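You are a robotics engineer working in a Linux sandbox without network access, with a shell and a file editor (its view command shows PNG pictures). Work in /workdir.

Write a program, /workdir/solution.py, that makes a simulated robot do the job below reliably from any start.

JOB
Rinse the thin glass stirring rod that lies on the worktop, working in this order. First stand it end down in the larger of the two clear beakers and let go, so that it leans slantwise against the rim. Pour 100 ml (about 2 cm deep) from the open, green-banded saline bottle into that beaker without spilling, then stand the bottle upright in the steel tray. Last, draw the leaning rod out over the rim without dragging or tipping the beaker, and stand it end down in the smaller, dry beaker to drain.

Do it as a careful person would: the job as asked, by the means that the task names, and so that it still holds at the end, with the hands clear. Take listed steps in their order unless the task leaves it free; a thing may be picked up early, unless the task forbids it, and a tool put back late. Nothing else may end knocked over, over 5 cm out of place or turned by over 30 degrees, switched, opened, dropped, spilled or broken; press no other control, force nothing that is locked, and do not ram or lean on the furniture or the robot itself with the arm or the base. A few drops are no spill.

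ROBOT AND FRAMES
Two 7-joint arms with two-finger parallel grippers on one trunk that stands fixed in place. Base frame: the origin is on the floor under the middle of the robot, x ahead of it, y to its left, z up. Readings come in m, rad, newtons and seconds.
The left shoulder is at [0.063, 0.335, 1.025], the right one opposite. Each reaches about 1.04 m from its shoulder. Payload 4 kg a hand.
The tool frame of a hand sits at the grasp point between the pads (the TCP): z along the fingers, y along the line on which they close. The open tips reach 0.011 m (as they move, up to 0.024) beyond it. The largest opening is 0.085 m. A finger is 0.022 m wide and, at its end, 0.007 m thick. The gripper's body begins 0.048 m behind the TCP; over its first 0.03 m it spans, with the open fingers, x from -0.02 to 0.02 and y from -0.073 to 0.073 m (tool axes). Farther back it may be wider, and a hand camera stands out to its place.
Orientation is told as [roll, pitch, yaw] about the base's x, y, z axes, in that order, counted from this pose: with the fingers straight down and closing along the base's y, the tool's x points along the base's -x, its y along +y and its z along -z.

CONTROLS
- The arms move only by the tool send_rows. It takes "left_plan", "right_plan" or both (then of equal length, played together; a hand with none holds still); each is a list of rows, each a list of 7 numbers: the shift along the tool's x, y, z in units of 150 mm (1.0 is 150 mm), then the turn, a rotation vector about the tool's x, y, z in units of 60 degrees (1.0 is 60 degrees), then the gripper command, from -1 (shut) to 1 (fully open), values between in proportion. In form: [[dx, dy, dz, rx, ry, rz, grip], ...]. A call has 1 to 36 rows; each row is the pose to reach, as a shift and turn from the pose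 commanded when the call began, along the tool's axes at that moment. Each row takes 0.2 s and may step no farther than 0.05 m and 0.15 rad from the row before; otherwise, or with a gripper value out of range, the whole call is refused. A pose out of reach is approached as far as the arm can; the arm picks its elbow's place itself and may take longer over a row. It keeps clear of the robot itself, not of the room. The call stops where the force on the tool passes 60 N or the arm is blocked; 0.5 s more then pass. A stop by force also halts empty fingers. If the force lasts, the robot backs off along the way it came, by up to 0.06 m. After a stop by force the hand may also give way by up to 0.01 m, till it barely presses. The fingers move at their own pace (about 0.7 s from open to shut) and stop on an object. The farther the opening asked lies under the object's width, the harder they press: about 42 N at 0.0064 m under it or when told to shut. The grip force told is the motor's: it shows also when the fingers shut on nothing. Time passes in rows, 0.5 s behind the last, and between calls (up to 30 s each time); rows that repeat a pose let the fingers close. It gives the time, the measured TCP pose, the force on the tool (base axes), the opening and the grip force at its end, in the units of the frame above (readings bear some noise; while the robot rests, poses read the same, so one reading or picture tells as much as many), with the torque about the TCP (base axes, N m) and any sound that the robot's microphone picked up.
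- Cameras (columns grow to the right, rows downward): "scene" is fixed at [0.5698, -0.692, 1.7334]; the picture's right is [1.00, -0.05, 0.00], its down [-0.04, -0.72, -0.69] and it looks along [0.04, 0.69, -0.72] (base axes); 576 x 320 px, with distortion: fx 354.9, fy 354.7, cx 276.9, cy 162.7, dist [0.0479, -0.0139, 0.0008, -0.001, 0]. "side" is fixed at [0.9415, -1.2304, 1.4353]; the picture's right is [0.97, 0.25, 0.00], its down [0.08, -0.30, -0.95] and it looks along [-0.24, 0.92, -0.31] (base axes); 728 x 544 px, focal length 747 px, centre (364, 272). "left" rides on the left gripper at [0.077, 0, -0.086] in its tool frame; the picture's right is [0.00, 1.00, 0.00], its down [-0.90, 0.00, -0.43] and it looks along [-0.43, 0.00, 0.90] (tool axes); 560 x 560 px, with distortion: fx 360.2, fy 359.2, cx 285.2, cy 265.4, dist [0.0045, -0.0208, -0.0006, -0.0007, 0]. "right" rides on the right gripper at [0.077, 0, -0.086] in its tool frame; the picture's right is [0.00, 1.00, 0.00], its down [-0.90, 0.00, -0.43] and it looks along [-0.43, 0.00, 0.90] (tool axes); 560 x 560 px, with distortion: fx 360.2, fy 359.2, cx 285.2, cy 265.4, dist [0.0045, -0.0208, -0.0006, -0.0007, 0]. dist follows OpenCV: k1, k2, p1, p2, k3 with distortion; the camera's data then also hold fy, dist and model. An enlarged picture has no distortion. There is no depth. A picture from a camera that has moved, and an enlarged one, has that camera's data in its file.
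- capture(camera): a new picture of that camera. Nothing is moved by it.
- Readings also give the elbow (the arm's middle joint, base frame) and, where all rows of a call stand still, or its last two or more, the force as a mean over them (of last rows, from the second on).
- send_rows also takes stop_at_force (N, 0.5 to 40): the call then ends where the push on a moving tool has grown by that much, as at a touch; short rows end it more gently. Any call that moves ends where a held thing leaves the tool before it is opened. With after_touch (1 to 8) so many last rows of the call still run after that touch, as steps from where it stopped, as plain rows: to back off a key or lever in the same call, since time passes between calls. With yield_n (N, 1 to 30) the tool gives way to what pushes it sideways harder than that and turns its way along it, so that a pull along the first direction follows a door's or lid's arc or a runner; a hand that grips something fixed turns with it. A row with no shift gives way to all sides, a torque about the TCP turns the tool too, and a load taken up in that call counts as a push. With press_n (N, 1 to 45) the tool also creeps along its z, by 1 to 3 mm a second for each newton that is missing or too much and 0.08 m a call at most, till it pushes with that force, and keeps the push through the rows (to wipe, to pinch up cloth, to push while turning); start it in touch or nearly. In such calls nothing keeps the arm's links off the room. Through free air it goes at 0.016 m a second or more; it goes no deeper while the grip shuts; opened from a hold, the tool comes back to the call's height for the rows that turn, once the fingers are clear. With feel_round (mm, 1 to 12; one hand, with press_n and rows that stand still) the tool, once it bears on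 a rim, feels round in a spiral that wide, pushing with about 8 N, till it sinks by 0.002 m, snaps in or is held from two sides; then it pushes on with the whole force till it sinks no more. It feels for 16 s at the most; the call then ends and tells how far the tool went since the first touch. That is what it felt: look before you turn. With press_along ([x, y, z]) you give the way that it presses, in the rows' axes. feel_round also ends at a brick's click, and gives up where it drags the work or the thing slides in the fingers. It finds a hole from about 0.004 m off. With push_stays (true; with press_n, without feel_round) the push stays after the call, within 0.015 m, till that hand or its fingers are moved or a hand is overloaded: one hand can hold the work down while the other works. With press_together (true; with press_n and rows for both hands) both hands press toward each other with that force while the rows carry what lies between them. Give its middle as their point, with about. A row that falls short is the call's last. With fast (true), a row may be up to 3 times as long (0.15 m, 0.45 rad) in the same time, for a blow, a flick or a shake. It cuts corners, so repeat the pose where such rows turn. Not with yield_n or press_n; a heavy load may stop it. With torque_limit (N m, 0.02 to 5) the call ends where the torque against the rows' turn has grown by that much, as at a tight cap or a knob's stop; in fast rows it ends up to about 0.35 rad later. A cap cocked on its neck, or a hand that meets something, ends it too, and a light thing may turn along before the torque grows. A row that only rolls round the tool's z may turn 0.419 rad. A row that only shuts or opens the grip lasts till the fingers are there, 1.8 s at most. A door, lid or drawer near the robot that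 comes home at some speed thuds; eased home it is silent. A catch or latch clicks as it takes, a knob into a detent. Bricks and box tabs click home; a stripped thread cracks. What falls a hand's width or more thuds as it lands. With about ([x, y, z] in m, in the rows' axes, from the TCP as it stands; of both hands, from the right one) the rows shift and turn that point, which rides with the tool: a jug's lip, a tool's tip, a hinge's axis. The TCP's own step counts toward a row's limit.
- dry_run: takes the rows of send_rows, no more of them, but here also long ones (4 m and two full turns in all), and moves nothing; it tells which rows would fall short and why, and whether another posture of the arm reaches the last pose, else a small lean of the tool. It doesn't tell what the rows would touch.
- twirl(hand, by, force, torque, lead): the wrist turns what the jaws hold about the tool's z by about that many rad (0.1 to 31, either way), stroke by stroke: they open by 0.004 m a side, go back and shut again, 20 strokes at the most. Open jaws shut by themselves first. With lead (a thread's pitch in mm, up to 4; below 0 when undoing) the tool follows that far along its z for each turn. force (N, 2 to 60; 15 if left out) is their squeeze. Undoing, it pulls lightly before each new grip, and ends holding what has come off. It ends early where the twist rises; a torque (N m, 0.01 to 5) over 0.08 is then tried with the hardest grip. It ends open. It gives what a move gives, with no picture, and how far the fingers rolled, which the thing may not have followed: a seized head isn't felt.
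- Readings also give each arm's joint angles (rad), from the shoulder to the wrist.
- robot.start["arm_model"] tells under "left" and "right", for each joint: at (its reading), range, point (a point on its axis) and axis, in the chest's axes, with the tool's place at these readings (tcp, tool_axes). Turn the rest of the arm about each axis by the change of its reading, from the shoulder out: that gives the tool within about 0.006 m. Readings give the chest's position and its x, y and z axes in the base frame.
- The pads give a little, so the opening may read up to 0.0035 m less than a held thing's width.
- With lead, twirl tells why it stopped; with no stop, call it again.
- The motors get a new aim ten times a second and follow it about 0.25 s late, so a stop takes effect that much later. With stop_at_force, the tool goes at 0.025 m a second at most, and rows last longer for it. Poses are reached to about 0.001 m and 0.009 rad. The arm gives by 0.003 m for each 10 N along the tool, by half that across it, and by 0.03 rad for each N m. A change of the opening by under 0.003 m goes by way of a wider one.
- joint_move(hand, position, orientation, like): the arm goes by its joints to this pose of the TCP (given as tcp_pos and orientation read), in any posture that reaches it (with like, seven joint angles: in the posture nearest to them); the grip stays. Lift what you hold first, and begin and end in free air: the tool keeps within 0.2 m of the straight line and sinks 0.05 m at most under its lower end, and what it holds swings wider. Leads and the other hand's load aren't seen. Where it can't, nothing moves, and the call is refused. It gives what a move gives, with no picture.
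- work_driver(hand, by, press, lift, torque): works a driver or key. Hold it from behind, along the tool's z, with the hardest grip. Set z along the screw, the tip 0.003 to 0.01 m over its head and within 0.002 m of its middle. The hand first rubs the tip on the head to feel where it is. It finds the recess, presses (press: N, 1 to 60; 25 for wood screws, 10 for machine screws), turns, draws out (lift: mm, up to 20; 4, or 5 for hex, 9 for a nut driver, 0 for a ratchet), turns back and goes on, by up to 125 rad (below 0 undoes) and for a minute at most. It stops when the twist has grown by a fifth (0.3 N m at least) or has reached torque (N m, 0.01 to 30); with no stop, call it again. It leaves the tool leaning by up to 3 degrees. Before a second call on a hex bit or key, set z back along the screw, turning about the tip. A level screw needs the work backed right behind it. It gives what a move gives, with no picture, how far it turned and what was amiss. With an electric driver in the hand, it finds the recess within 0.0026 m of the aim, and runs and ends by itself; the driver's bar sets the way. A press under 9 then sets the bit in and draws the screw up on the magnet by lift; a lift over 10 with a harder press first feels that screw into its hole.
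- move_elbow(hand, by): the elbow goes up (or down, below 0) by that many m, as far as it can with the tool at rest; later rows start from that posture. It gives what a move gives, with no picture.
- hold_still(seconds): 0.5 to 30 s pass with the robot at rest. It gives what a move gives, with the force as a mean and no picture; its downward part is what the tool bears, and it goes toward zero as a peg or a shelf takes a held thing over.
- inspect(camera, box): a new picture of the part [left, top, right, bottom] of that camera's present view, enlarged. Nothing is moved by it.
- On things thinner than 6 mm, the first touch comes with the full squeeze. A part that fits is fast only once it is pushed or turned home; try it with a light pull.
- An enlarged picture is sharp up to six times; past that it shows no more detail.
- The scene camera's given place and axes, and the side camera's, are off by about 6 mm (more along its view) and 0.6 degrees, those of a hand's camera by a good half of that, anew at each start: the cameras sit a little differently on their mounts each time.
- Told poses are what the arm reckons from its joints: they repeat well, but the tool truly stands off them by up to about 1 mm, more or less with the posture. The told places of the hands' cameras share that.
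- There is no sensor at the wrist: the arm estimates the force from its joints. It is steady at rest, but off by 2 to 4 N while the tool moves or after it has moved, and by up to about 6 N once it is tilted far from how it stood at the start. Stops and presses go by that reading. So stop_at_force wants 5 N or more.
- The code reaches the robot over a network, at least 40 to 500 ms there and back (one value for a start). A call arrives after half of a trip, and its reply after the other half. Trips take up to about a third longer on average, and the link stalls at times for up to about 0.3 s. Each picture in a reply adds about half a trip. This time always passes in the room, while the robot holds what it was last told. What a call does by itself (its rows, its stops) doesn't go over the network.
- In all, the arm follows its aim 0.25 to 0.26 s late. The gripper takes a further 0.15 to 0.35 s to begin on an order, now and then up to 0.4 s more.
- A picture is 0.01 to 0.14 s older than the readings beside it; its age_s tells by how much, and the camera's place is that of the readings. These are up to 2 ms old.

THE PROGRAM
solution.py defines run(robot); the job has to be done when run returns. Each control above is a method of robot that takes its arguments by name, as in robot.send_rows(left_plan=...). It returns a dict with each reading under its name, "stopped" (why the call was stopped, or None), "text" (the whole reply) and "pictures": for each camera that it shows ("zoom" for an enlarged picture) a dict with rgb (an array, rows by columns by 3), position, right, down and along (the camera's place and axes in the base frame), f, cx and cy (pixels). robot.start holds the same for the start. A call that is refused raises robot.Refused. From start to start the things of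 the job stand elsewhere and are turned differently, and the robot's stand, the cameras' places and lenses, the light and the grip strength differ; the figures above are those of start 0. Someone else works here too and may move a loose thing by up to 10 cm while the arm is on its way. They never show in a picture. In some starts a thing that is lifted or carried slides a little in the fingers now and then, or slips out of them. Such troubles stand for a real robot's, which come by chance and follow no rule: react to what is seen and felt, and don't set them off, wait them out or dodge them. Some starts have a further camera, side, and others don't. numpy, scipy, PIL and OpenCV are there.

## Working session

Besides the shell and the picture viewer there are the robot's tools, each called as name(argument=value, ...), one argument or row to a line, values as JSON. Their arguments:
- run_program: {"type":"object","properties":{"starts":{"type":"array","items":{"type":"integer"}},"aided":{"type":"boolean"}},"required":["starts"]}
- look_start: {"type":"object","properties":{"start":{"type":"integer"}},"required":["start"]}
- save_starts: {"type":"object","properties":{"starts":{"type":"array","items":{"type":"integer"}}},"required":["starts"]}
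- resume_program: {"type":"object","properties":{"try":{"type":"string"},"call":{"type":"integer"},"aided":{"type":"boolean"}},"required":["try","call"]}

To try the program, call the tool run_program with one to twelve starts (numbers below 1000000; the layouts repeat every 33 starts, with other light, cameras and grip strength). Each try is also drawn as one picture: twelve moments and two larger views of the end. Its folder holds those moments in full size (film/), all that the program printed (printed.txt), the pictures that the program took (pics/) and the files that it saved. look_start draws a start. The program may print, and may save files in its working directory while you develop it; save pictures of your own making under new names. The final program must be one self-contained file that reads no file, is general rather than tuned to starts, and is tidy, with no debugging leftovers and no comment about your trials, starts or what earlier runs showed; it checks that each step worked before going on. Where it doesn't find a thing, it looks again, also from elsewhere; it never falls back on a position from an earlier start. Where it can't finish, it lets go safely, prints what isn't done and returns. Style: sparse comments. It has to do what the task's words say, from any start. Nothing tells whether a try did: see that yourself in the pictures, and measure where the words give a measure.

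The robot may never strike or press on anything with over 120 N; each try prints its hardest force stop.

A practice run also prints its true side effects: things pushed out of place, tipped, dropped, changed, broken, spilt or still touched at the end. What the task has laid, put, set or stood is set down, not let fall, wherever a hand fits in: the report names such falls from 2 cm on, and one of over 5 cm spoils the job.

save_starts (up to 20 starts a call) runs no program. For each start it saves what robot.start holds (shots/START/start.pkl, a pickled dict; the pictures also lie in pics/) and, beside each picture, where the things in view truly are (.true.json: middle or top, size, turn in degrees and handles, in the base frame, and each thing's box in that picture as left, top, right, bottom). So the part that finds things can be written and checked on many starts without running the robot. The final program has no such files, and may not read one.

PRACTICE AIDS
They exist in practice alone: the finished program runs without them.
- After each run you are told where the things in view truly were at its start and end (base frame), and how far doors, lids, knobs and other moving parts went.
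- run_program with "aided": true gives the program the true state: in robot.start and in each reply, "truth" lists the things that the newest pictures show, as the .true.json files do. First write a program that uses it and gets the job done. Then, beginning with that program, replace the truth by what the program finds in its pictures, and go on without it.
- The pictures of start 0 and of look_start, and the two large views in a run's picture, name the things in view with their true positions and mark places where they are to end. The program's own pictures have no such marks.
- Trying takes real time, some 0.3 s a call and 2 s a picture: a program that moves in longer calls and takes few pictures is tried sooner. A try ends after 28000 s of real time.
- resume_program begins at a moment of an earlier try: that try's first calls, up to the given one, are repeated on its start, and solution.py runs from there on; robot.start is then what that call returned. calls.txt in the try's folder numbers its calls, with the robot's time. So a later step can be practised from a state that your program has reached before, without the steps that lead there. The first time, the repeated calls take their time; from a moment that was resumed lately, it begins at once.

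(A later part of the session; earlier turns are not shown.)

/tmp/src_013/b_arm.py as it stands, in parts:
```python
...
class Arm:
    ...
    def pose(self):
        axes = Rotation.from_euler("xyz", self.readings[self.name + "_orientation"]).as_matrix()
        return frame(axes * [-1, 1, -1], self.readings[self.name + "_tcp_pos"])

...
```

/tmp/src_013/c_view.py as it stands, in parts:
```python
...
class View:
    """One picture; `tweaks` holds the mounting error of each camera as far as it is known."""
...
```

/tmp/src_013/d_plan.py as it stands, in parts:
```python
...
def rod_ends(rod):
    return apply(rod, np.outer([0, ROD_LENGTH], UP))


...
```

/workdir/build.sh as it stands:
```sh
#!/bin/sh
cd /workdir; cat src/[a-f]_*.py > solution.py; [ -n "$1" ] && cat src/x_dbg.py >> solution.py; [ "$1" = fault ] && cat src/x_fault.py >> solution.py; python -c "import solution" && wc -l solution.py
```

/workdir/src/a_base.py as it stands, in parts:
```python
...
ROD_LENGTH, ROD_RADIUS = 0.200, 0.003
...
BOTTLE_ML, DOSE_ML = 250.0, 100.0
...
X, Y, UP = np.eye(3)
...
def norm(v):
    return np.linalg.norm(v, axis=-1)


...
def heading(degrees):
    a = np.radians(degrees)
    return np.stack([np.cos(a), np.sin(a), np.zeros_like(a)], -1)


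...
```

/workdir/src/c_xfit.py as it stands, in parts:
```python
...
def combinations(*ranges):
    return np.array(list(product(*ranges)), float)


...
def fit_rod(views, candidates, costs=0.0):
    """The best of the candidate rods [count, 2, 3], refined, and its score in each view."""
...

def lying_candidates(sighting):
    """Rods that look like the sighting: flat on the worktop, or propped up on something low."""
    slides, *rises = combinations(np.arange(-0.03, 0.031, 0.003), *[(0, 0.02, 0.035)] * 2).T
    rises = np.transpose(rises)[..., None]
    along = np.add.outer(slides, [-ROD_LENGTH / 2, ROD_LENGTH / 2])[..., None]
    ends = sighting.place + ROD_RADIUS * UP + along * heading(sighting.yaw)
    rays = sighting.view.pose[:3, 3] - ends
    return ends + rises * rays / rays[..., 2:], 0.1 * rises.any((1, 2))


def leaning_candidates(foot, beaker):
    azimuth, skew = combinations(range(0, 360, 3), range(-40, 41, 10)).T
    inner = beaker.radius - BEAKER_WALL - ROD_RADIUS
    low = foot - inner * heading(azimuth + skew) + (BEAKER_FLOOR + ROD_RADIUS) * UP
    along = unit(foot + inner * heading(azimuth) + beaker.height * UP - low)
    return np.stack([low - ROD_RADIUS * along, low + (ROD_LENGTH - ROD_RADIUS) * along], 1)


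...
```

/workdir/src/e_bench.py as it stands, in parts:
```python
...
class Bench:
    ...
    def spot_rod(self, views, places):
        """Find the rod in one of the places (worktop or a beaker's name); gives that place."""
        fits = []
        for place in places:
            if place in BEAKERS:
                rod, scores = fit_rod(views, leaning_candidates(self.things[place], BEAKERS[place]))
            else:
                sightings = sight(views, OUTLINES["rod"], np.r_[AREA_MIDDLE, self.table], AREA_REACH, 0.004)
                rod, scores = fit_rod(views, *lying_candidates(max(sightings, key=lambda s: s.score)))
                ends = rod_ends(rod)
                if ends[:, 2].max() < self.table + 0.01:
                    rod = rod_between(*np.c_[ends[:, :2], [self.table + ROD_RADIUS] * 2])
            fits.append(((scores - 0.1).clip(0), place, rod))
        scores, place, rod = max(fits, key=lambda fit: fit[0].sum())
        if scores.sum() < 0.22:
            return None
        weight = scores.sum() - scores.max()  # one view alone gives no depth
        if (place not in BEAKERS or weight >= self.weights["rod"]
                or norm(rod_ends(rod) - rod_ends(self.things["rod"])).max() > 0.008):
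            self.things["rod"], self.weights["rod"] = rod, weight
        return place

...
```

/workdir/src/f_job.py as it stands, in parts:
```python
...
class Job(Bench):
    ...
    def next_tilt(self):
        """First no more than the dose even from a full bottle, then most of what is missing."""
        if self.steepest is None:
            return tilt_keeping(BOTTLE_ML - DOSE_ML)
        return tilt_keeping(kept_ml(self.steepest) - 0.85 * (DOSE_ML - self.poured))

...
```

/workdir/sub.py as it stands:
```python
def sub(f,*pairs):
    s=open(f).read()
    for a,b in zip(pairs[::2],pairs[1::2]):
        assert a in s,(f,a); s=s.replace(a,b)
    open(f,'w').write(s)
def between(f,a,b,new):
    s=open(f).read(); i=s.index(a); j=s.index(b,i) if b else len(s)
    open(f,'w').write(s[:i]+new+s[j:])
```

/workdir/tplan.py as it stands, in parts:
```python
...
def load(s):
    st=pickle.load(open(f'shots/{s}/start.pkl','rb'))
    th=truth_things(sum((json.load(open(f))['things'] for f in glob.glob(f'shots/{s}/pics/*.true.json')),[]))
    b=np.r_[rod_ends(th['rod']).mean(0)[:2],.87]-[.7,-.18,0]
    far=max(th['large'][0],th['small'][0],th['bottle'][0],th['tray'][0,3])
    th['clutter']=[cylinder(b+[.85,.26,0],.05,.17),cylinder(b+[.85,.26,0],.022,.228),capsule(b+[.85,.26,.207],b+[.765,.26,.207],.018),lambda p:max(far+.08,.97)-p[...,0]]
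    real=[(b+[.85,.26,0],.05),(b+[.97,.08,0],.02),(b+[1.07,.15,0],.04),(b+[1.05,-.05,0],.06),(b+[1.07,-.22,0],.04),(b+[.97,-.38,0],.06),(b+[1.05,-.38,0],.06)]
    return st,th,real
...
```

View /workdir/v/a.png

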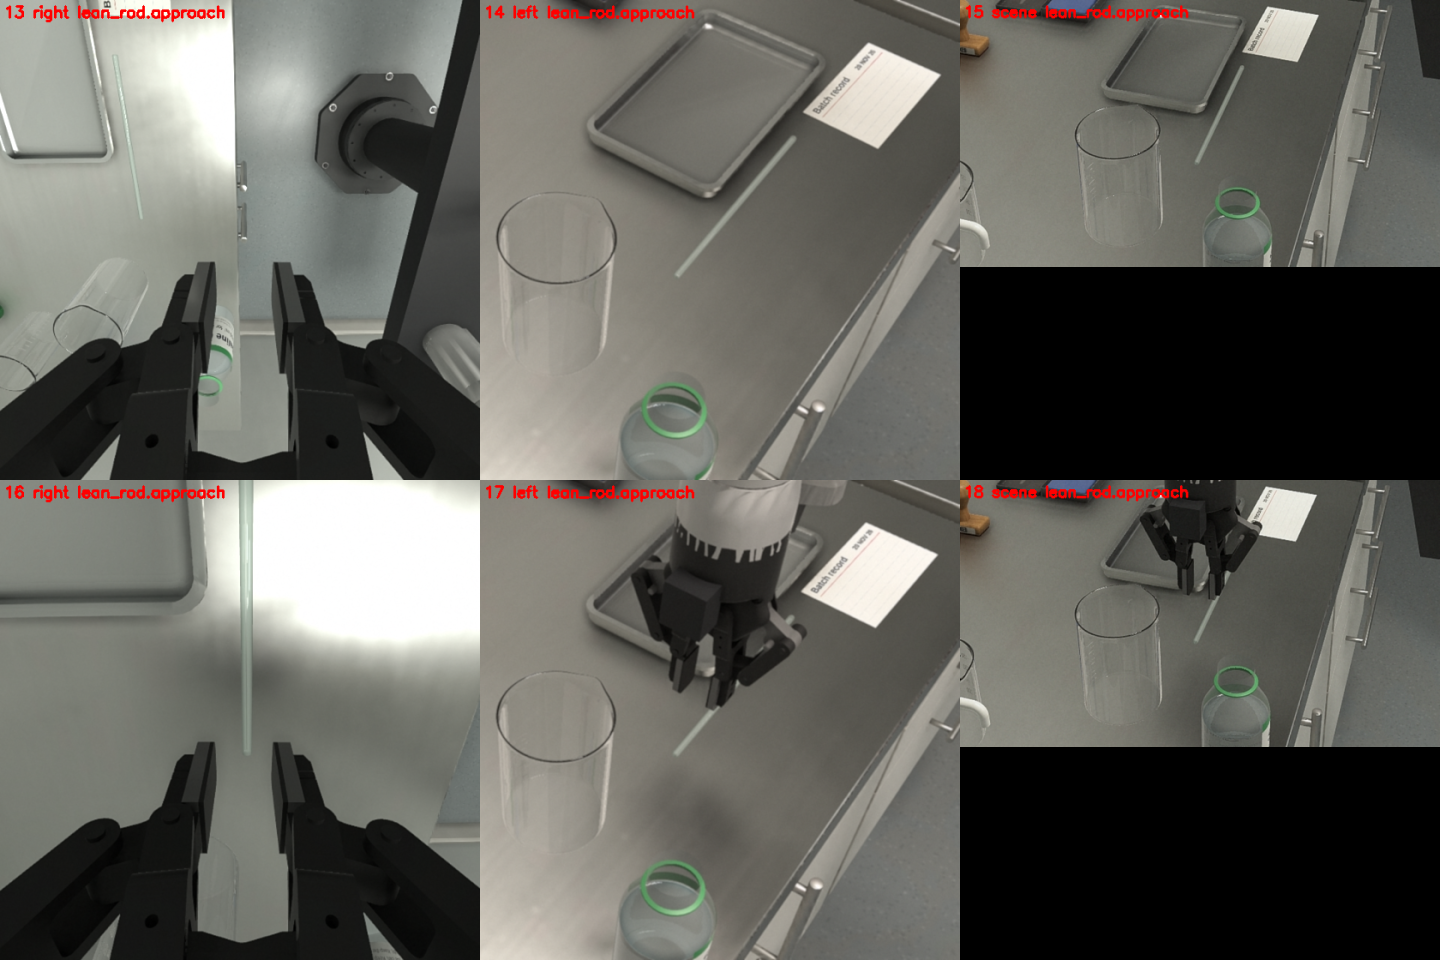

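```bash
cd /workdir && python - <<'E'
from sub import *
between('src/c_xfit.py','def lying_candidates','def leaning_candidates','''def lying_candidates(sighting, before):
    """Rods that look like the sighting, flat or propped up on something low, and how unlikely each is."""
    slides, *rises = combinations(np.arange(-0.09, 0.091, 0.003), *[(0, 0.02, 0.035)] * 2).T
    rises = np.transpose(rises)[..., None]
    along = np.add.outer(slides, [-ROD_LENGTH / 2, ROD_LENGTH / 2])[..., None]
    ends = sighting.place + ROD_RADIUS * UP + along * heading(sighting.yaw)
    rays = sighting.view.pose[:3, 3] - ends
    ends = ends + rises * rays / rays[..., 2:]
    moved = 0 if before is None else norm((ends - rod_ends(before)).mean(1))
    return ends, 0.1 * rises.any((1, 2)) + np.minimum(3 * moved, 0.08)


''')
sub('src/e_bench.py','''                rod, scores = fit_rod(views, *lying_candidates(max(sightings, key=lambda s: s.score)))
''','''                best = max(sightings, key=lambda s: s.score)
                rod, scores = fit_rod(views, *lying_candidates(best, self.things.get("rod")))
''')
E
cat > t17.py <<'E'
from lib import *
exec(open('src/e_bench.py').read())
class B(Bench):
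    def __init__(s): s.things={}; s.weights={}
worst=[]
for d in sorted(sum((glob.glob('runs/'+p) for p in sys.argv[1:]),[])):
    log=pickle.load(open(d+'/log.pkl','rb')); tw=log[-1][6]; o=[]
    ks=[k for k,e in enumerate(log) if e[0]=='lean_rod.approach'][::3]
    for k in ks:
        tr=[t for e in log[k:k+3] for t in e[3] or [] if 'rod' in t['name']]
        b=B(); b.things=dict(log[k][5]); b.table=b.things['large'][2]
        r=b.spot_rod([View(e[1],e[2],tw) for e in log[k:k+3]],['worktop'])
        o.append('%d:%s'%(k,r and np.round(1000*(rod_ends(b.things['rod']).mean(0)-tr[0]['centre'])[:2]).astype(int)))
    print(d[5:],*o)
E
(python t17.py '014_*' > /tmp/a.txt &  python t17.py '012_*' '010_start7[0-4]' > /tmp/b.txt; wait); cat /tmp/a.txt /tmp/b.txt
```

```text
014_start100 10:[ 1 -1] 13:[ 1 -1] 22:[1 1] 25:[1 2] 34:[1 0] 37:[1 0]
014_start101 10:[0 0] 13:[ 0 -1]
014_start102 10:[ 0 -1] 13:[0 1]
014_start103 10:[-1  0] 13:[0 2]
014_start104 10:[1 1] 13:[1 3]
014_start105 10:[ 0 -1] 13:[0 0] 16:[0 2] 22:[0 0] 25:[0 2] 31:[-1  0] 34:[-1  2] 40:[-1 -1] 43:[0 2] 49:[0 0] 52:[0 2]
014_start106 10:[1 0] 13:[1 0]
014_start107 10:[-1 -1] 13:[-1 -1]
014_start108 10:[-1 -1] 13:[-1 -1]
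014_start109 10:[2 1] 13:[2 1] 22:[1 4] 25:[1 5]
014_start110 10:[ 0 -1] 13:[1 0]
014_start99 10:[ 0 -1] 13:[-2  0] 19:[ 1 -1] 22:[-1  0]
010_start70 10:[0 2] 13:[0 2]
010_start71 10:[ 0 -3] 13:[0 0]
010_start72 10:[-1  0] 13:[-2 -2] 16:[-1  0] 19:[-1  0] 22:[-1 -1] 25:[-1  0] 31:[-1  0] 34:[-2 -1] 37:[-1  0] 40:[-2  1] 43:[-2 -3]
010_start73 10:[-1  0] 13:[-2  0]
010_start74 10:[-2 -1] 13:[-2 -1]
012_start89 10:[3 0] 13:[2 0]
012_start90 10:[-2  5] 13:[0 4]
012_start91 10:[2 2] 13:[1 2]
012_start92 10:[ 1 -2] 13:[ 0 -1]
012_start93 10:[ 1 -1] 13:[ 1 -1]
012_start94 10:[2 1] 13:[2 0]
012_start95 10:[ 0 -1] 13:[0 0]
012_start96 10:[1 0] 13:[ 1 -1]
012_start97 10:[0 1] 13:[0 1]
012_start98 10:[0 0] 13:[ 0 -2]
```

```bash
cd /workdir && for s in 101 103; do echo == $s; sed -n '/pour.take_up/,/park_bottle/p' runs/014_start$s/trace.txt | grep "fit_held_bottle\|PRINT\|carry [0-9]\|TRUTH saline\|liquid" | cut -c1-170; done
```

```text
== 101
   TRUTH saline bottle [0.666 0.25  0.971] yaw 153.0 tilt 0 [0.899, 1.042] in tool [ 0.001 -0.001  0.   ]
      fit_held_bottle mid [ 0.002 -0.002 -0.001] diff [ 0.     0.002  0.002  0.    -0.    -0.   ] 0.3s
      carry 3.9 (-60, 0) z [ 0.773  0.307 -0.556] 0.3s
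   TRUTH saline bottle [0.682 0.215 1.084] yaw 153.0 tilt 0 [1.012, 1.156] in tool [ 0.001  0.    -0.   ]
      fit_held_bottle mid [ 0.002 -0.002 -0.001] diff [-0.001  0.    -0.     0.     0.004 -0.   ] 0.2s
   TRUTH saline bottle [0.682 0.216 1.086] yaw 153.0 tilt 0 [1.014, 1.157] in tool [ 0.001 -0.    -0.   ]
   TRUTH saline bottle [0.692 0.197 1.001] yaw 172.0 tilt 59 [0.929, 1.073] in tool [0.001 0.    0.   ]
      fit_held_bottle mid [ 0.001 -0.002 -0.001] diff [ 0.    -0.001 -0.001 -0.     0.    -0.   ] 0.3s
   TRUTH saline bottle [0.691 0.2   1.006] yaw -164.0 tilt 79 [0.952, 1.061] in tool [ 0.001  0.    -0.   ]
   TRUTH saline bottle [0.693 0.196 1.002] yaw 177.0 tilt 60 [0.93, 1.075] in tool [0.001 0.    0.001]
      liquid_scores scene 0.37 at 0.0094 w 0.0090 0.0s
PRINT In the beaker: 45 ml
      fit_held_bottle mid [ 0.001 -0.002 -0.002] diff [-0.     0.     0.    -0.    -0.009  0.   ] 0.3s
   TRUTH saline bottle [0.691 0.2   1.004] yaw -172.0 tilt 72 [0.942, 1.066] in tool [0.001 0.    0.   ]
   TRUTH saline bottle [0.692 0.201 1.011] yaw -157.0 tilt 84 [0.962, 1.06] in tool [0.001 0.    0.   ]
   TRUTH saline bottle [0.693 0.196 1.001] yaw 177.0 tilt 60 [0.928, 1.073] in tool [ 0.001 -0.    -0.   ]
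      liquid_scores scene 0.38 at 0.0194 w 0.0068 0.0s
PRINT In the beaker: 93 ml
      fit_held_bottle mid [ 0.001 -0.002 -0.001] diff [ 0.001 -0.    -0.    -0.    -0.004  0.   ] 0.3s
   TRUTH saline bottle [0.691 0.2   1.003] yaw -172.0 tilt 72 [0.941, 1.066] in tool [0. 0. 0.]
   TRUTH saline bottle [0.691 0.2   1.012] yaw -156.0 tilt 85 [0.964, 1.06] in tool [ 0.001 -0.     0.   ]
   TRUTH saline bottle [0.693 0.198 1.003] yaw 177.0 tilt 60 [0.93, 1.075] in tool [ 0.001 -0.001 -0.001]
      liquid_scores scene 0.39 at 0.0232 w 0.0072 0.0s
PRINT In the beaker: 111 ml
   TRUTH saline bottle [0.682 0.215 1.084] yaw 158.0 tilt 1 [1.012, 1.156] in tool [ 0.001 -0.     0.   ]
== 103
   TRUTH saline bottle [0.728 0.11  0.972] yaw -78.0 tilt 0 [0.9, 1.043] in tool [-0.     0.     0.001]
      fit_held_bottle mid [-0.002  0.001  0.004] diff [ 0.003 -0.001 -0.003  0.     0.004  0.   ] 0.3s
      carry 4.0 (-30, 30) z [ 0.517  0.653 -0.554] 0.7s
   TRUTH saline bottle [0.716 0.04  1.088] yaw -77.0 tilt 0 [1.017, 1.16] in tool [-0.001 -0.     0.001]
      fit_held_bottle mid [-0.001  0.001  0.003] diff [-0.001  0.     0.001  0.     0.004  0.   ] 0.3s
   TRUTH saline bottle [0.716 0.041 1.089] yaw -78.0 tilt 1 [1.017, 1.161] in tool [-0.    -0.     0.002]
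   TRUTH saline bottle [0.737 0.027 1.007] yaw -96.0 tilt 60 [0.935, 1.08] in tool [-0.001  0.     0.001]
      fit_held_bottle mid [-0.    -0.     0.004] diff [ 0.002  0.001  0.    -0.    -0.013 -0.   ] 0.3s
   TRUTH saline bottle [0.734 0.029 1.014] yaw -110.0 tilt 80 [0.959, 1.068] in tool [-0.    -0.     0.001]
   TRUTH saline bottle [0.737 0.027 1.007] yaw -95.0 tilt 60 [0.935, 1.079] in tool [-0.    -0.     0.001]
      liquid_scores scene 0.64 at 0.0140 w 0.0042 0.0s
PRINT In the beaker: 67 ml
      fit_held_bottle mid [-0.001  0.001  0.004] diff [ 0.    -0.001  0.    -0.    -0.004 -0.   ] 0.3s
   TRUTH saline bottle [0.735 0.028 1.016] yaw -113.0 tilt 83 [0.965, 1.067] in tool [-0.    -0.     0.001]
   TRUTH saline bottle [0.736 0.028 1.008] yaw -95.0 tilt 60 [0.935, 1.08] in tool [-0.001 -0.001  0.001]
      liquid_scores scene 0.66 at 0.0180 w 0.0042 0.0s
PRINT In the beaker: 86 ml
      fit_held_bottle mid [-0.     0.001  0.004] diff [ 0. -0.  0. -0. -0.  0.] 0.3s
   TRUTH saline bottle [0.735 0.028 1.01 ] yaw -104.0 tilt 72 [0.948, 1.072] in tool [-0.    -0.     0.001]
   TRUTH saline bottle [0.735 0.029 1.016] yaw -114.0 tilt 84 [0.967, 1.066] in tool [-0.     0.     0.001]
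   TRUTH saline bottle [0.736 0.027 1.007] yaw -95.0 tilt 60 [0.935, 1.08] in tool [-0.001 -0.     0.001]
      liquid_scores scene 0.66 at 0.0224 w 0.0040 0.0s
PRINT In the beaker: 107 ml
   TRUTH saline bottle [0.715 0.041 1.089] yaw -77.0 tilt 0 [1.017, 1.161] in tool [-0.     0.     0.001]
```

```bash
cd /workdir && python - <<'E'
from sub import *
sub('src/f_job.py','0.85 * (DOSE_ML','0.8 * (DOSE_ML')
E
./build.sh fault
```

```text
1570 solution.py
```

run_program(
  starts=[111,112,113,114,115,122,128,129],
  aided=true,
)

```text
start 111: the program ran to its end; ended at 340 s after 157 calls; force stops 0; side effects: none; picture: runs/015_start111/film.png
truly, at the start (base frame, m): glass stirring rod middle [0.65, -0.18, 0.873], turned 180.0 degrees; waste beaker middle [0.686, 0.112, 0.927], turned -56.0 degrees; saline bottle middle [0.572, 0.078, 0.941], turned -66.0 degrees; spare steel tray top [0.804, -0.156, 0.873], turned -176.0 degrees; lab beaker middle [0.841, 0.133, 0.917], turned 167.0 degrees
truly, at the end (base frame, m): glass stirring rod middle [0.85, 0.112, 0.96], turned 40.0 degrees; waste beaker middle [0.686, 0.112, 0.927], turned -56.0 degrees; saline bottle middle [0.807, -0.157, 0.945], turned -96.0 degrees; spare steel tray top [0.804, -0.156, 0.873], turned -176.0 degrees; lab beaker middle [0.841, 0.133, 0.917], turned 167.0 degrees; water dispenser pump middle [0.787, 0.26, 1.075], slid to -0.0 (shut 0.0, open 0.024); water dispenser bottle middle [0.8, 0.26, 0.958], turned 180.0 degrees; measuring cylinder middle [1.02, 0.15, 0.995], turned 180.0 degrees; bottle cap middle [0.92, 0.08, 0.878], turned 180.0 degrees; funnel middle [1.0, -0.05, 0.932], turned 180.0 degrees; spare steel tray middle [0.804,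 -0.156, 0.879], turned -176.0 degrees; rubber stamp middle [1.02, -0.22, 0.909], turned 180.0 degrees
truly, parts that move: water dispenser pump slides from 0 (shut) to 24 (open) mm: -0 at the start, -0 to -0 on the way, -0 at the end; right checking bench door turns from 0 (shut) to 108 (open) degrees: 0 at the start, 0 to 0 on the way, 0 at the end
HARNESS ('shift', 'lean_rod', 'rod', 2)
Could not lean the rod in the large beaker: the rod is not in the hand
In the beaker: 57 ml
In the beaker: 97 ml
Done

start 112: the program ran to its end; ended at 391 s after 198 calls; force stops 0; side effects: none; picture: runs/015_start112/film.png
truly, at the start (base frame, m): glass stirring rod middle [0.7, -0.13, 0.873], turned 180.0 degrees; waste beaker middle [0.786, 0.06, 0.927], turned -10.0 degrees; saline bottle middle [0.659, 0.205, 0.941], turned -117.0 degrees; spare steel tray top [0.817, -0.164, 0.873], turned -68.0 degrees; lab beaker middle [0.885, 0.173, 0.917], turned -123.0 degrees
truly, at the end (base frame, m): glass stirring rod middle [0.7, -0.13, 0.873], turned 180.0 degrees; waste beaker middle [0.786, 0.06, 0.927], turned -10.0 degrees; saline bottle middle [0.659, 0.205, 0.941], turned -117.0 degrees; spare steel tray top [0.817, -0.164, 0.873], turned -68.0 degrees; lab beaker middle [0.885, 0.173, 0.917], turned -123.0 degrees; batch card middle [0.67, -0.33, 0.87], turned -92.0 degrees; spare steel tray middle [0.817, -0.164, 0.879], turned -68.0 degrees
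truly, parts that move: water dispenser pump slides from 0 (shut) to 24 (open) mm: -0 at the start, -0 to -0 on the way, -0 at the end
HARNESS ('shift', 'pour', 'bottle', 2)
Could not lean the rod in the large beaker: the rod does not stay in place
Could not lean the rod in the large beaker: the rod does not stay in place
Could not lean the rod in the large beaker: the rod does not stay in place
Could not lean the rod in the large beaker: the rod does not stay in place
Could not lean the rod in the large beaker: the rod does not stay in place
Not done: lean the rod in the large beaker; pour the saline; stand the bottle in the tray; stand the rod in the small beaker

start 113: the program ran to its end; ended at 325 s after 161 calls; force stops 0; side effects: none; picture: runs/015_start113/film.png
truly, at the start (base frame, m): glass stirring rod middle [0.65, -0.18, 0.873], turned 180.0 degrees; waste beaker middle [0.64, 0.011, 0.927], turned 76.0 degrees; saline bottle middle [0.675, 0.269, 0.941], turned -20.0 degrees; spare steel tray top [0.746, -0.313, 0.873], turned -86.0 degrees; lab beaker middle [0.832, 0.113, 0.917], turned -171.0 degrees
truly, at the end (base frame, m): glass stirring rod middle [0.843, 0.091, 0.96], turned 24.0 degrees; waste beaker middle [0.639, 0.011, 0.927], turned 76.0 degrees; saline bottle middle [0.765, -0.309, 0.945], turned 10.0 degrees; spare steel tray top [0.746, -0.313, 0.873], turned -86.0 degrees; lab beaker middle [0.832, 0.113, 0.917], turned -171.0 degrees; water dispenser pump middle [0.787, 0.26, 1.075], slid to -0.0 (shut 0.0, open 0.024); water dispenser bottle middle [0.8, 0.26, 0.958], turned 180.0 degrees; bottle cap middle [0.92, 0.08, 0.878], turned 180.0 degrees; measuring cylinder middle [1.02,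 0.15, 0.995], turned 180.0 degrees; funnel middle [1.0, -0.05, 0.932], turned 180.0 degrees
truly, parts that move: water dispenser pump slides from 0 (shut) to 24 (open) mm: -0 at the start, -0 to -0 on the way, -0 at the end; right checking bench door turns from 0 (shut) to 108 (open) degrees: 0 at the start, 0 to 0 on the way, 0 at the end; dial turns from 0 (shut) to 355 (open) degrees: 0 at the start, 0 to 0 on the way, 0 at the end
HARNESS ('drop', 'pour.take_up', 0.9)
In the beaker: 45 ml
In the beaker: 91 ml
In the beaker: 97 ml
Done

start 114: the program ran to its end; ended at 419 s after 183 calls; force stops 0; side effects: none; picture: runs/015_start114/film.png
truly, at the start (base frame, m): glass stirring rod middle [0.65, -0.13, 0.873], turned 180.0 degrees; waste beaker middle [0.637, 0.141, 0.927], turned -175.0 degrees; saline bottle middle [0.61, 0.033, 0.941], turned -16.0 degrees; spare steel tray top [0.826, -0.126, 0.873], turned 90.0 degrees; lab beaker middle [0.8, 0.181, 0.917], turned 119.0 degrees
truly, at the end (base frame, m): glass stirring rod middle [0.818, 0.166, 0.959], turned 25.0 degrees; waste beaker middle [0.637, 0.141, 0.927], turned -175.0 degrees; saline bottle middle [0.827, -0.124, 0.945], turned -52.0 degrees; spare steel tray top [0.826, -0.126, 0.873], turned 90.0 degrees; lab beaker middle [0.8, 0.181, 0.917], turned 119.0 degrees; water dispenser pump middle [0.787, 0.31, 1.075], slid to -0.0 (shut 0.0, open 0.024); water dispenser bottle middle [0.8, 0.31, 0.958], turned 180.0 degrees; bottle cap middle [0.92, 0.13, 0.878], turned 180.0 degrees; measuring cylinder middle [1.02, 0.2, 0.995], turned 180.0 degrees; funnel middle [1.0, 0.0, 0.932], turned 180.0 degrees; spare steel tray middle [0.826, -0.126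, 0.879], turned 90.0 degrees
truly, parts that move: water dispenser pump slides from 0 (shut) to 24 (open) mm: -0 at the start, -0 to -0 on the way, -0 at the end; right checking bench door turns from 0 (shut) to 108 (open) degrees: 0 at the start, 0 to 0 on the way, 0 at the end
HARNESS ('drop', 'pour.carry_to', 0.3)
Could not pour the saline: the bottle is not in the hand
In the beaker: 48 ml
In the beaker: 100 ml
Done

start 115: the program ran to its end; ended at 299 s after 151 calls; force stops 0; side effects: saline was dropped, not set down; picture: runs/015_start115/film.png
truly, at the start (base frame, m): glass stirring rod middle [0.7, -0.13, 0.873], turned 180.0 degrees; waste beaker middle [0.627, 0.005, 0.927], turned -67.0 degrees; saline bottle middle [0.889, 0.007, 0.941], turned -58.0 degrees; spare steel tray top [0.843, -0.298, 0.873], turned -99.0 degrees; lab beaker middle [0.864, 0.138, 0.917], turned -56.0 degrees
truly, at the end (base frame, m): glass stirring rod middle [0.854, 0.114, 0.959], turned -62.0 degrees; waste beaker middle [0.627, 0.005, 0.927], turned -67.0 degrees; saline bottle middle [0.84, -0.301, 0.945], turned -113.0 degrees; spare steel tray top [0.843, -0.298, 0.873], turned -99.0 degrees; lab beaker middle [0.864, 0.138, 0.917], turned -56.0 degrees; water dispenser pump middle [0.837, 0.31, 1.075], slid to -0.0 (shut 0.0, open 0.024); bottle cap middle [0.97, 0.13, 0.878], turned 180.0 degrees; water dispenser bottle middle [0.85, 0.31, 0.958], turned 180.0 degrees; funnel middle [1.05, 0.0, 0.932], turned 180.0 degrees; measuring cylinder middle [1.07, 0.2, 0.995], turned 180.0 degrees; rubber stamp middle [1.07, -0.17, 0.909], turned 180.0 degrees; spare steel tray middle [0.843, -0.298, 0.879], turned -99.0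 degrees
truly, parts that move: water dispenser pump slides from 0 (shut) to 24 (open) mm: -0 at the start, -0 to -0 on the way, -0 at the end; right checking bench door turns from 0 (shut) to 108 (open) degrees: 0 at the start, 0 to 0 on the way, 0 at the end; dial turns from 0 (shut) to 355 (open) degrees: 0 at the start, 0 to 0 on the way, 0 at the end
HARNESS ('drop', 'park_bottle.carry_to', 0.95)
In the beaker: 60 ml
In the beaker: 87 ml
In the beaker: 101 ml
Could not stand the bottle in the tray: the bottle is not in the hand
Could not stand the bottle in the tray: the right arm fell short of its aim
Done

start 122: the program ran to its end; ended at 223 s after 98 calls; force stops 0; side effects: none; picture: runs/015_start122/film.png
truly, at the start (base frame, m): glass stirring rod middle [0.7, -0.18, 0.873], turned 180.0 degrees; waste beaker middle [0.741, 0.001, 0.927], turned 7.0 degrees; saline bottle middle [0.672, 0.257, 0.941], turned 13.0 degrees; spare steel tray top [0.833, -0.2, 0.873], turned -170.0 degrees; lab beaker middle [0.84, 0.125, 0.917], turned -132.0 degrees
truly, at the end (base frame, m): glass stirring rod middle [0.759, -0.007, 0.96], turned -24.0 degrees; waste beaker middle [0.741, 0.001, 0.927], turned 7.0 degrees; saline bottle middle [0.668, 0.26, 0.941], turned 25.0 degrees; spare steel tray top [0.833, -0.2, 0.873], turned -170.0 degrees; lab beaker middle [0.84, 0.125, 0.917], turned -132.0 degrees; water dispenser pump middle [0.837, 0.26, 1.075], slid to -0.0 (shut 0.0, open 0.024); water dispenser bottle middle [0.85, 0.26, 0.958], turned 180.0 degrees
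truly, parts that move: water dispenser pump slides from 0 (shut) to 24 (open) mm: -0 at the start, -0 to -0 on the way, -0 at the end; right checking bench door turns from 0 (shut) to 108 (open) degrees: 0 at the start, 0 to 0 on the way, 0 at the end
HARNESS ('shift', 'lean_rod', 'rod', 1)
Could not pour the saline: there is no clear way for the bottle
Could not pour the saline: there is no clear way for the bottle
Could not pour the saline: there is no clear way for the bottle
Could not pour the saline: there is no clear way for the bottle
Could not pour the saline: there is no clear way for the bottle
Not done: pour the saline; stand the bottle in the tray; stand the rod in the small beaker

start 128: the program ran to its end; ended at 284 s after 150 calls; force stops 0; side effects: none; picture: runs/015_start128/film.png
truly, at the start (base frame, m): glass stirring rod middle [0.65, -0.23, 0.873], turned 180.0 degrees; waste beaker middle [0.746, -0.085, 0.927], turned 174.0 degrees; saline bottle middle [0.641, -0.026, 0.941], turned 124.0 degrees; spare steel tray top [0.81, -0.25, 0.873], turned -88.0 degrees; lab beaker middle [0.803, 0.025, 0.917], turned 17.0 degrees
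truly, at the end (base frame, m): glass stirring rod middle [0.818, 0.005, 0.96], turned -7.0 degrees; waste beaker middle [0.746, -0.085, 0.927], turned 174.0 degrees; saline bottle middle [0.807, -0.249, 0.945], turned 124.0 degrees; spare steel tray top [0.81, -0.25, 0.873], turned -88.0 degrees; lab beaker middle [0.803, 0.025, 0.917], turned 17.0 degrees; water dispenser pump middle [0.787, 0.21, 1.075], slid to -0.0 (shut 0.0, open 0.024); water dispenser bottle middle [0.8, 0.21, 0.958], turned 180.0 degrees; bottle cap middle [0.92, 0.03, 0.878], turned 180.0 degrees; measuring cylinder middle [1.02, 0.1, 0.995], turned 180.0 degrees; funnel middle [1.0, -0.1, 0.932], turned 180.0 degrees; spare steel tray middle [0.81, -0.25, 0.879], turned -88.0 degrees
truly, parts that move: water dispenser pump slides from 0 (shut) to 24 (open) mm: -0 at the start, -0 to -0 on the way, -0 at the end; right checking bench door turns from 0 (shut) to 108 (open) degrees: 0 at the start, 0 to 0 on the way, 0 at the end
HARNESS ('shift', 'lean_rod', 'rod', 2)
In the beaker: 54 ml
In the beaker: 87 ml
In the beaker: 104 ml
Done

start 129: the program ran to its end; ended at 314 s after 167 calls; force stops 0; side effects: none; picture: runs/015_start129/film.png
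truly, at the start (base frame, m): glass stirring rod middle [0.65, -0.18, 0.873], turned 180.0 degrees; waste beaker middle [0.728, -0.042, 0.927], turned -133.0 degrees; saline bottle middle [0.696, 0.1, 0.941], turned -168.0 degrees; spare steel tray top [0.85, -0.222, 0.873], turned -90.0 degrees; lab beaker middle [0.8, 0.075, 0.917], turned -10.0 degrees
truly, at the end (base frame, m): glass stirring rod middle [0.816, 0.041, 0.959], turned -103.0 degrees; waste beaker middle [0.728, -0.042, 0.927], turned -132.0 degrees; saline bottle middle [0.852, -0.219, 0.945], turned 175.0 degrees; spare steel tray top [0.85, -0.222, 0.873], turned -90.0 degrees; lab beaker middle [0.812, 0.066, 0.917], turned 1.0 degrees; water dispenser pump middle [0.787, 0.26, 1.075], slid to -0.0 (shut 0.0, open 0.024); bottle cap middle [0.92, 0.08, 0.878], turned 180.0 degrees; funnel middle [1.0, -0.05, 0.932], turned 180.0 degrees; spare steel tray middle [0.85, -0.222, 0.879], turned -90.0 degrees; measuring cylinder middle [1.02, 0.15, 0.995], turned 180.0 degrees; water dispenser bottle middle [0.8, 0.26, 0.958], turned 180.0 degrees; rubber stamp middle [1.02, -0.22, 0.909], turned 180.0 degrees
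truly, parts that move: water dispenser pump slides from 0 (shut) to 24 (open) mm: -0 at the start, -0 to -0 on the way, -0 at the end; right checking bench door turns from 0 (shut) to 108 (open) degrees: 0 at the start, 0 to 0 on the way, 0 at the end
HARNESS ('shift', 'pour', 'bottle', 2)
Could not pour the saline: the bottle is not in the hand
In the beaker: 56 ml
In the beaker: 86 ml
In the beaker: 103 ml
Done
```

```bash
cd /workdir && echo == 112; grep -v " pic " runs/015_start112/trace.txt | grep -v TRUTH | sed -n '8,66p' | cut -c1-175
```

```text
== 112
      sight large 0.52 [0.91 0.7  0.77 0.7  0.9  0.62 0.64] (array([0.781, 0.064, 0.874]), 0.0) 1.6s
      sight small 0.52 [0.91 0.92 0.8  0.83 0.89 0.77 0.8 ] (array([0.872, 0.18 , 0.874]), 0.0) 1.4s
      sight bottle 0.52 [0.99 1.   0.99 0.97 0.99 0.71 0.88] (array([0.652, 0.212, 0.874]), 0.0) 1.3s
      sight rod 0.52 [0.73 0.59 0.74 0.53 0.87 0.86 0.9 ] (array([ 0.702, -0.13 ,  0.874]), 90.0) 2.8s
      sight large 0.03 [0.85] (array([0.79 , 0.048, 0.874]), 0.0) 0.0s
      sight small 0.03 [0.84] (array([0.885, 0.161, 0.874]), 0.0) 0.0s
      sight bottle 0.03 [0.98] (array([0.66 , 0.188, 0.874]), 0.0) 0.0s
      sight rod 0.03 [0.84] (array([ 0.706, -0.145,  0.874]), 90.5) 0.1s
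      sight tray 0.52 [0.56 0.67 0.95 0.84 0.54 0.72 0.87] (array([ 0.815, -0.16 ,  0.869]), 113.0) 4.4s
      record MOVED tray [ 0.815 -0.16   0.869] w 0.68 0.0s
      sight rod 0.52 [0.73 0.59 0.74 0.53 0.88 0.87 0.91] (array([ 0.699, -0.127,  0.869]), 90.0) 2.7s
      fit_rod [0.474 0.359 0.495 0.337 0.618 0.583 0.69 ] mid [ 0.699 -0.127  0.872] dir [-0.004  1.    -0.002] 0.8s
      survey {'large': array([0.785, 0.063, 0.869]), 'small': array([0.881, 0.176, 0.869]), 'bottle': array([0.656, 0.207, 0.869]), 'tray': array([ 0.815, -0.16 ,  0.869]), 'r
      lean_costs [0.4 2.7 0.2 0.2 0.2 0.2 1.2 0.8 1.3 0.  0.2 0.2] 1.8s
      fetch_rod right 4.6 z [-0.  0. -1.] 1.6s
18 t79 joint_move right lean_rod.approach [0.5424, -0.2325, 1.1793] w 0.0851 F [-1.0, -0.5, -0.1]  
19 t80 send_rows right lean_rod.approach [0.5434, -0.2326, 1.1791] w 0.0241 F [-0.4, -1.2, -0.2]  
      sight large 0.002 [0.09 0.54 0.48] (array([0.786, 0.061, 0.869]), 0.0) 0.1s
      sight large 0.13 [0.09 0.54 0.48] (array([0.786, 0.061, 0.869]), 0.0) 0.2s
      sight small 0.002 [0.08 0.   0.  ] (array([0.877, 0.174, 0.869]), 0.0) 0.1s
      sight small 0.13 [0.04 0.08 0.32] (array([0.783, 0.076, 0.869]), 0.0) 0.2s
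      sight bottle 0.002 [0.01 1.   0.  ] (array([0.656, 0.207, 0.869]), 0.0) 0.1s
      sight bottle 0.13 [0.01 1.   0.  ] (array([0.656, 0.207, 0.869]), 0.0) 0.1s
      sight tray 0.002 [0.49 0.8  0.74] (array([ 0.815, -0.16 ,  0.869]), 111.5) 0.4s
      sight tray 0.13 [0.6  0.83 0.68] (array([ 0.815, -0.159,  0.869]), 112.0) 0.6s
      sight rod 0.52 [0.91 0.79 0.8 ] (array([ 0.706, -0.126,  0.869]), 90.0) 1.1s
      fit_rod [ 0.614 -0.013  0.463] mid [ 0.701 -0.129  0.883] dir [-0.014  0.997  0.073] 0.4s
23 t86 send_rows right lean_rod.approach [0.5425, -0.233, 1.1792] w 0.0241 F [0.7, 0.4, -0.1]  
      fetch_rod right 4.5 z [-0.001  0.073 -0.997] 1.1s
24 t88 joint_move right lean_rod.approach [0.5468, -0.2292, 1.1795] w 0.0241 F [-0.9, 0.0, 0.1]  
25 t89 send_rows right lean_rod.approach [0.5476, -0.2294, 1.1796] w 0.0241 F [-0.8, 0.3, 1.1]  
      sight large 0.002 [0.1  0.55 0.56] (array([0.786, 0.063, 0.869]), 0.0) 0.1s
      sight large 0.13 [0.13 0.55 0.56] (array([0.786, 0.063, 0.869]), 0.0) 0.2s
      sight small 0.002 [0.1 0.  0. ] (array([0.883, 0.178, 0.869]), 0.0) 0.1s
      sight small 0.13 [0.05 0.08 0.33] (array([0.78 , 0.077, 0.869]), 0.0) 0.2s
      sight bottle 0.002 [0.01 1.   0.  ] (array([0.656, 0.207, 0.869]), 0.0) 0.1s
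      sight bottle 0.13 [0.02 1.   0.  ] (array([0.656, 0.207, 0.869]), 0.0) 0.1s
      sight tray 0.002 [0.5  0.8  0.76] (array([ 0.816, -0.16 ,  0.869]), 111.5) 0.4s
      sight tray 0.13 [0.57 0.82 0.71] (array([ 0.816, -0.16 ,  0.869]), 111.0) 0.5s
      sight rod 0.52 [0.88 0.78 0.82] (array([ 0.706, -0.127,  0.869]), 90.0) 0.9s
      fit_rod [ 0.585 -0.018  0.465] mid [ 0.701 -0.128  0.883] dir [-0.015  0.997  0.076] 0.3s
29 t96 send_rows right lean_rod.approach [0.7024, -0.2023, 0.949] w 0.0241 F [-2.4, -1.0, -0.8]  
      sight large 0.002 [0.   0.55 0.6 ] (array([0.786, 0.063, 0.869]), 0.0) 0.1s
      sight large 0.13 [0.   0.54 0.6 ] (array([0.786, 0.063, 0.869]), 0.0) 0.1s
      sight small 0.002 [0. 0. 0.] (array([0.878, 0.167, 0.869]), 0.0) 0.1s
      sight small 0.13 [0.   0.08 0.33] (array([0.779, 0.077, 0.869]), 0.0) 0.1s
      sight bottle 0.002 [0. 1. 0.] (array([0.656, 0.207, 0.869]), 0.0) 0.1s
      sight bottle 0.13 [0. 1. 0.] (array([0.656, 0.207, 0.869]), 0.0) 0.1s
      sight tray 0.002 [0.   0.76 0.6 ] (array([ 0.813, -0.158,  0.869]), 112.5) 0.3s
      sight tray 0.13 [0.01 0.75 0.6 ] (array([ 0.814, -0.158,  0.869]), 112.5) 0.6s
      sight rod 0.52 [0.84 0.8  0.36] (array([ 0.703, -0.127,  0.869]), 90.0) 1.0s
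      fit_rod [0.424 0.453 0.23 ] mid [ 0.701 -0.128  0.871] dir [-0.004  1.     0.002] 0.4s
33 t104 send_rows right lean_rod.approach [0.5454, -0.2288, 1.1787] w 0.0241 F [0.1, -1.3, -1.3]  
      fetch_rod right 4.7 z [-0.  0. -1.] 1.6s
34 t106 joint_move right lean_rod.approach [0.5428, -0.2335, 1.1792] w 0.0241 F [-0.6, 0.6, 1.7]  
35 t107 send_rows right lean_rod.approach [0.5437, -0.2329, 1.1792] w 0.0241 F [-1.8, -0.2, 1.4]  
      sight large 0.002 [0.08 0.56 0.44] (array([0.786, 0.061, 0.869]), 0.0) 0.1s
      sight large 0.13 [0.09 0.56 0.44] (array([0.786, 0.061, 0.869]), 0.0) 0.1s
      sight small 0.002 [0.08 0.   0.  ] (array([0.881, 0.168, 0.869]), 0.0) 0.1s
```

```bash
cd /workdir && echo == 122; grep "survey {" runs/015_start122/trace.txt; sed -n '/lean_rod.let_go/,$p' runs/015_start122/trace.txt | grep -v " pic \|sight " | head -36 | cut -c1-175; echo == 115; grep -v " pic \|sight " runs/015_start115/trace.txt | grep -B7 -A6 "fell short" | cut -c1-175
```

```text
== 122
      survey {'large': array([0.741, 0.003, 0.869]), 'small': array([0.838, 0.126, 0.869]), 'bottle': array([0.669, 0.26 , 0.869]), 'tray': array([ 0.831, -0.199,  0.869]), 'rod': array([ 0.697, -0.28 ,  0.872])}4 16.2s
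51 t131 send_rows right lean_rod.let_go [0.7685, -0.0206, 1.0392] w 0.0348 F [1.2, -0.1, 1.3]  
   TRUTH glass stirring rod [ 0.759 -0.007  0.96 ] yaw -24.0 tilt 32 [0.873, 1.047] in tool [-0.076  0.001  0.027]
52 t133 send_rows right lean_rod.let_go [0.7133, -0.0072, 1.0699] w 0.0348 F [0.2, -0.4, -0.4]  
      fit_rod [0.608 0.609 0.444] mid [ 0.758 -0.006  0.958] dir [ 0.463 -0.259  0.848] 0.5s
56 t137 send_rows right lean_rod [0.7133, -0.008, 1.1782] w 0.0348 F [-1.1, -1.2, 0.5]  
      fetch_bottle right 7.1 z [ 0.729  0.611 -0.309] 11.8s
57 t157 joint_move right pour.approach [0.6147, 0.2139, 1.1788] w 0.0348 F [-0.8, 1.5, -1.4]  
58 t158 send_rows right pour.approach [0.6138, 0.2139, 1.1788] w 0.0851 F [-1.0, 0.9, -1.1]  
      fit_rod [0.    0.307 0.211] mid [ 0.757 -0.003  0.956] dir [ 0.478 -0.238  0.846] 0.4s
62 t164 send_rows right pour.approach [0.6138, 0.2131, 0.9638] w 0.0851 F [-1.1, 1.6, -2.9]  
      fit_rod [0.    0.361 0.204] mid [ 0.757 -0.004  0.958] dir [ 0.476 -0.247  0.844] 0.5s
66 t169 send_rows right pour [0.6697, 0.26, 0.9417] w 0.0851 F [-2.4, -1.1, -1.5]  
67 t170 send_rows right pour.take_up [0.6698, 0.2596, 0.9416] w 0.0592 F [-1.0, -1.3, -1.3]  
   TRUTH saline bottle [0.671 0.26  0.941] yaw 15.0 tilt 0 [0.87, 1.013] in tool [-0.     0.     0.001]
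68 t172 send_rows right pour.take_up [0.6691, 0.2603, 0.9718] w 0.0588 F [-3.3, 2.6, -1.7]  
      fit_held_bottle mid [-0.029  0.     0.005] diff [-0.004 -0.001 -0.028 -0.     0.013 -0.   ] 0.3s
      fit_rod [0.    0.651 0.414] mid [ 0.757 -0.006  0.957] dir [ 0.466 -0.257  0.846] 0.5s
      carry None 0 0.0s
PRINT Could not pour the saline: there is no clear way for the bottle
73 t177 hold_still right recover [0.6693, 0.2603, 0.9718] w 0.0588 F [-2.9, 2.4, -1.6]  
74 t184 send_rows right recover [0.6702, -0.2464, 0.9728] w 0.0577 F [-1.3, 0.6, 0.7]  
   TRUTH saline bottle [ 0.67  -0.247  0.942] yaw 25.0 tilt 0 [0.87, 1.013] in tool [-0.029  0.     0.009]
      fit_rod [0.525 0.636 0.452] mid [ 0.758 -0.006  0.958] dir [ 0.467 -0.256  0.847] 0.5s
      carry None 0 0.0s
PRINT Could not pour the saline: there is no clear way for the bottle
78 t189 hold_still right recover [0.6704, -0.2466, 0.9728] w 0.0577 F [-2.6, 1.1, 2.4]  
79 t191 send_rows right recover [0.6706, -0.2472, 0.9727] w 0.0577 F [-2.1, 1.6, -2.1]  
      fit_rod [0.529 0.631 0.449] mid [ 0.757 -0.005  0.957] dir [ 0.465 -0.257  0.847] 0.5s
      carry None 0 0.0s
PRINT Could not pour the saline: there is no clear way for the bottle
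83 t196 hold_still right recover [0.6704, -0.2475, 0.9726] w 0.0577 F [-2.1, 1.6, 0.1]  
84 t198 send_rows right recover [0.6699, -0.2466, 0.9725] w 0.0577 F [-0.8, 1.5, -0.7]  
      fit_rod [0.539 0.637 0.449] mid [ 0.758 -0.006  0.958] dir [ 0.465 -0.256  0.848] 0.5s
      carry None 0 0.0s
PRINT Could not pour the saline: there is no clear way for the bottle
88 t203 hold_still right recover [0.6697, -0.2468, 0.9724] w 0.0577 F [-0.8, 2.1, 1.4]  
== 115
HARNESS DROP
112 t241 send_rows right park_bottle.carry_to [0.8372, -0.3008, 0.9932] w 0.05 F [3.8, 1.5, 20.4]  ['thud']
   TRUTH saline bottle [ 0.84  -0.301  0.945] yaw -113.0 tilt 0 [0.874, 1.017] in tool [-0.045  0.     0.017]
PRINT Could not stand the bottle in the tray: the bottle is not in the hand
113 t243 hold_still right recover [0.837, -0.301, 0.993] w 0.0504 F [4.2, 1.9, 20.5]  
114 t245 send_rows right recover [0.837, -0.3009, 0.9932] w 0.0853 F [3.7, 1.1, 7.0]  
115 t248 send_rows right recover [0.7843, -0.2908, 1.1695] w 0.0853 F [0.7, 0.6, 8.0]  
PRINT Could not stand the bottle in the tray: the right arm fell short of its aim
116 t249 hold_still right recover [0.7843, -0.2909, 1.1696] w 0.0853 F [0.8, -0.5, 7.5]  
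117 t251 send_rows right recover [0.7842, -0.2908, 1.1706] w 0.0853 F [2.3, 0.6, 8.5]  
      record MOVED bottle [ 0.84 -0.3   0.87] w 0.84 0.0s
      fit_rod [0.    0.022 0.392] mid [ 0.584 -0.117  0.873] dir [ 0.286  0.958 -0.011] 0.3s
      fit_rod [0.    0.423 0.477] mid [ 0.625 -0.015  0.957] dir [-0.027 -0.538  0.842] 0.3s
      fit_rod [ 0.     0.311 -0.008] mid [0.865 0.16  0.957] dir [-0.093  0.538  0.838] 0.3s
```

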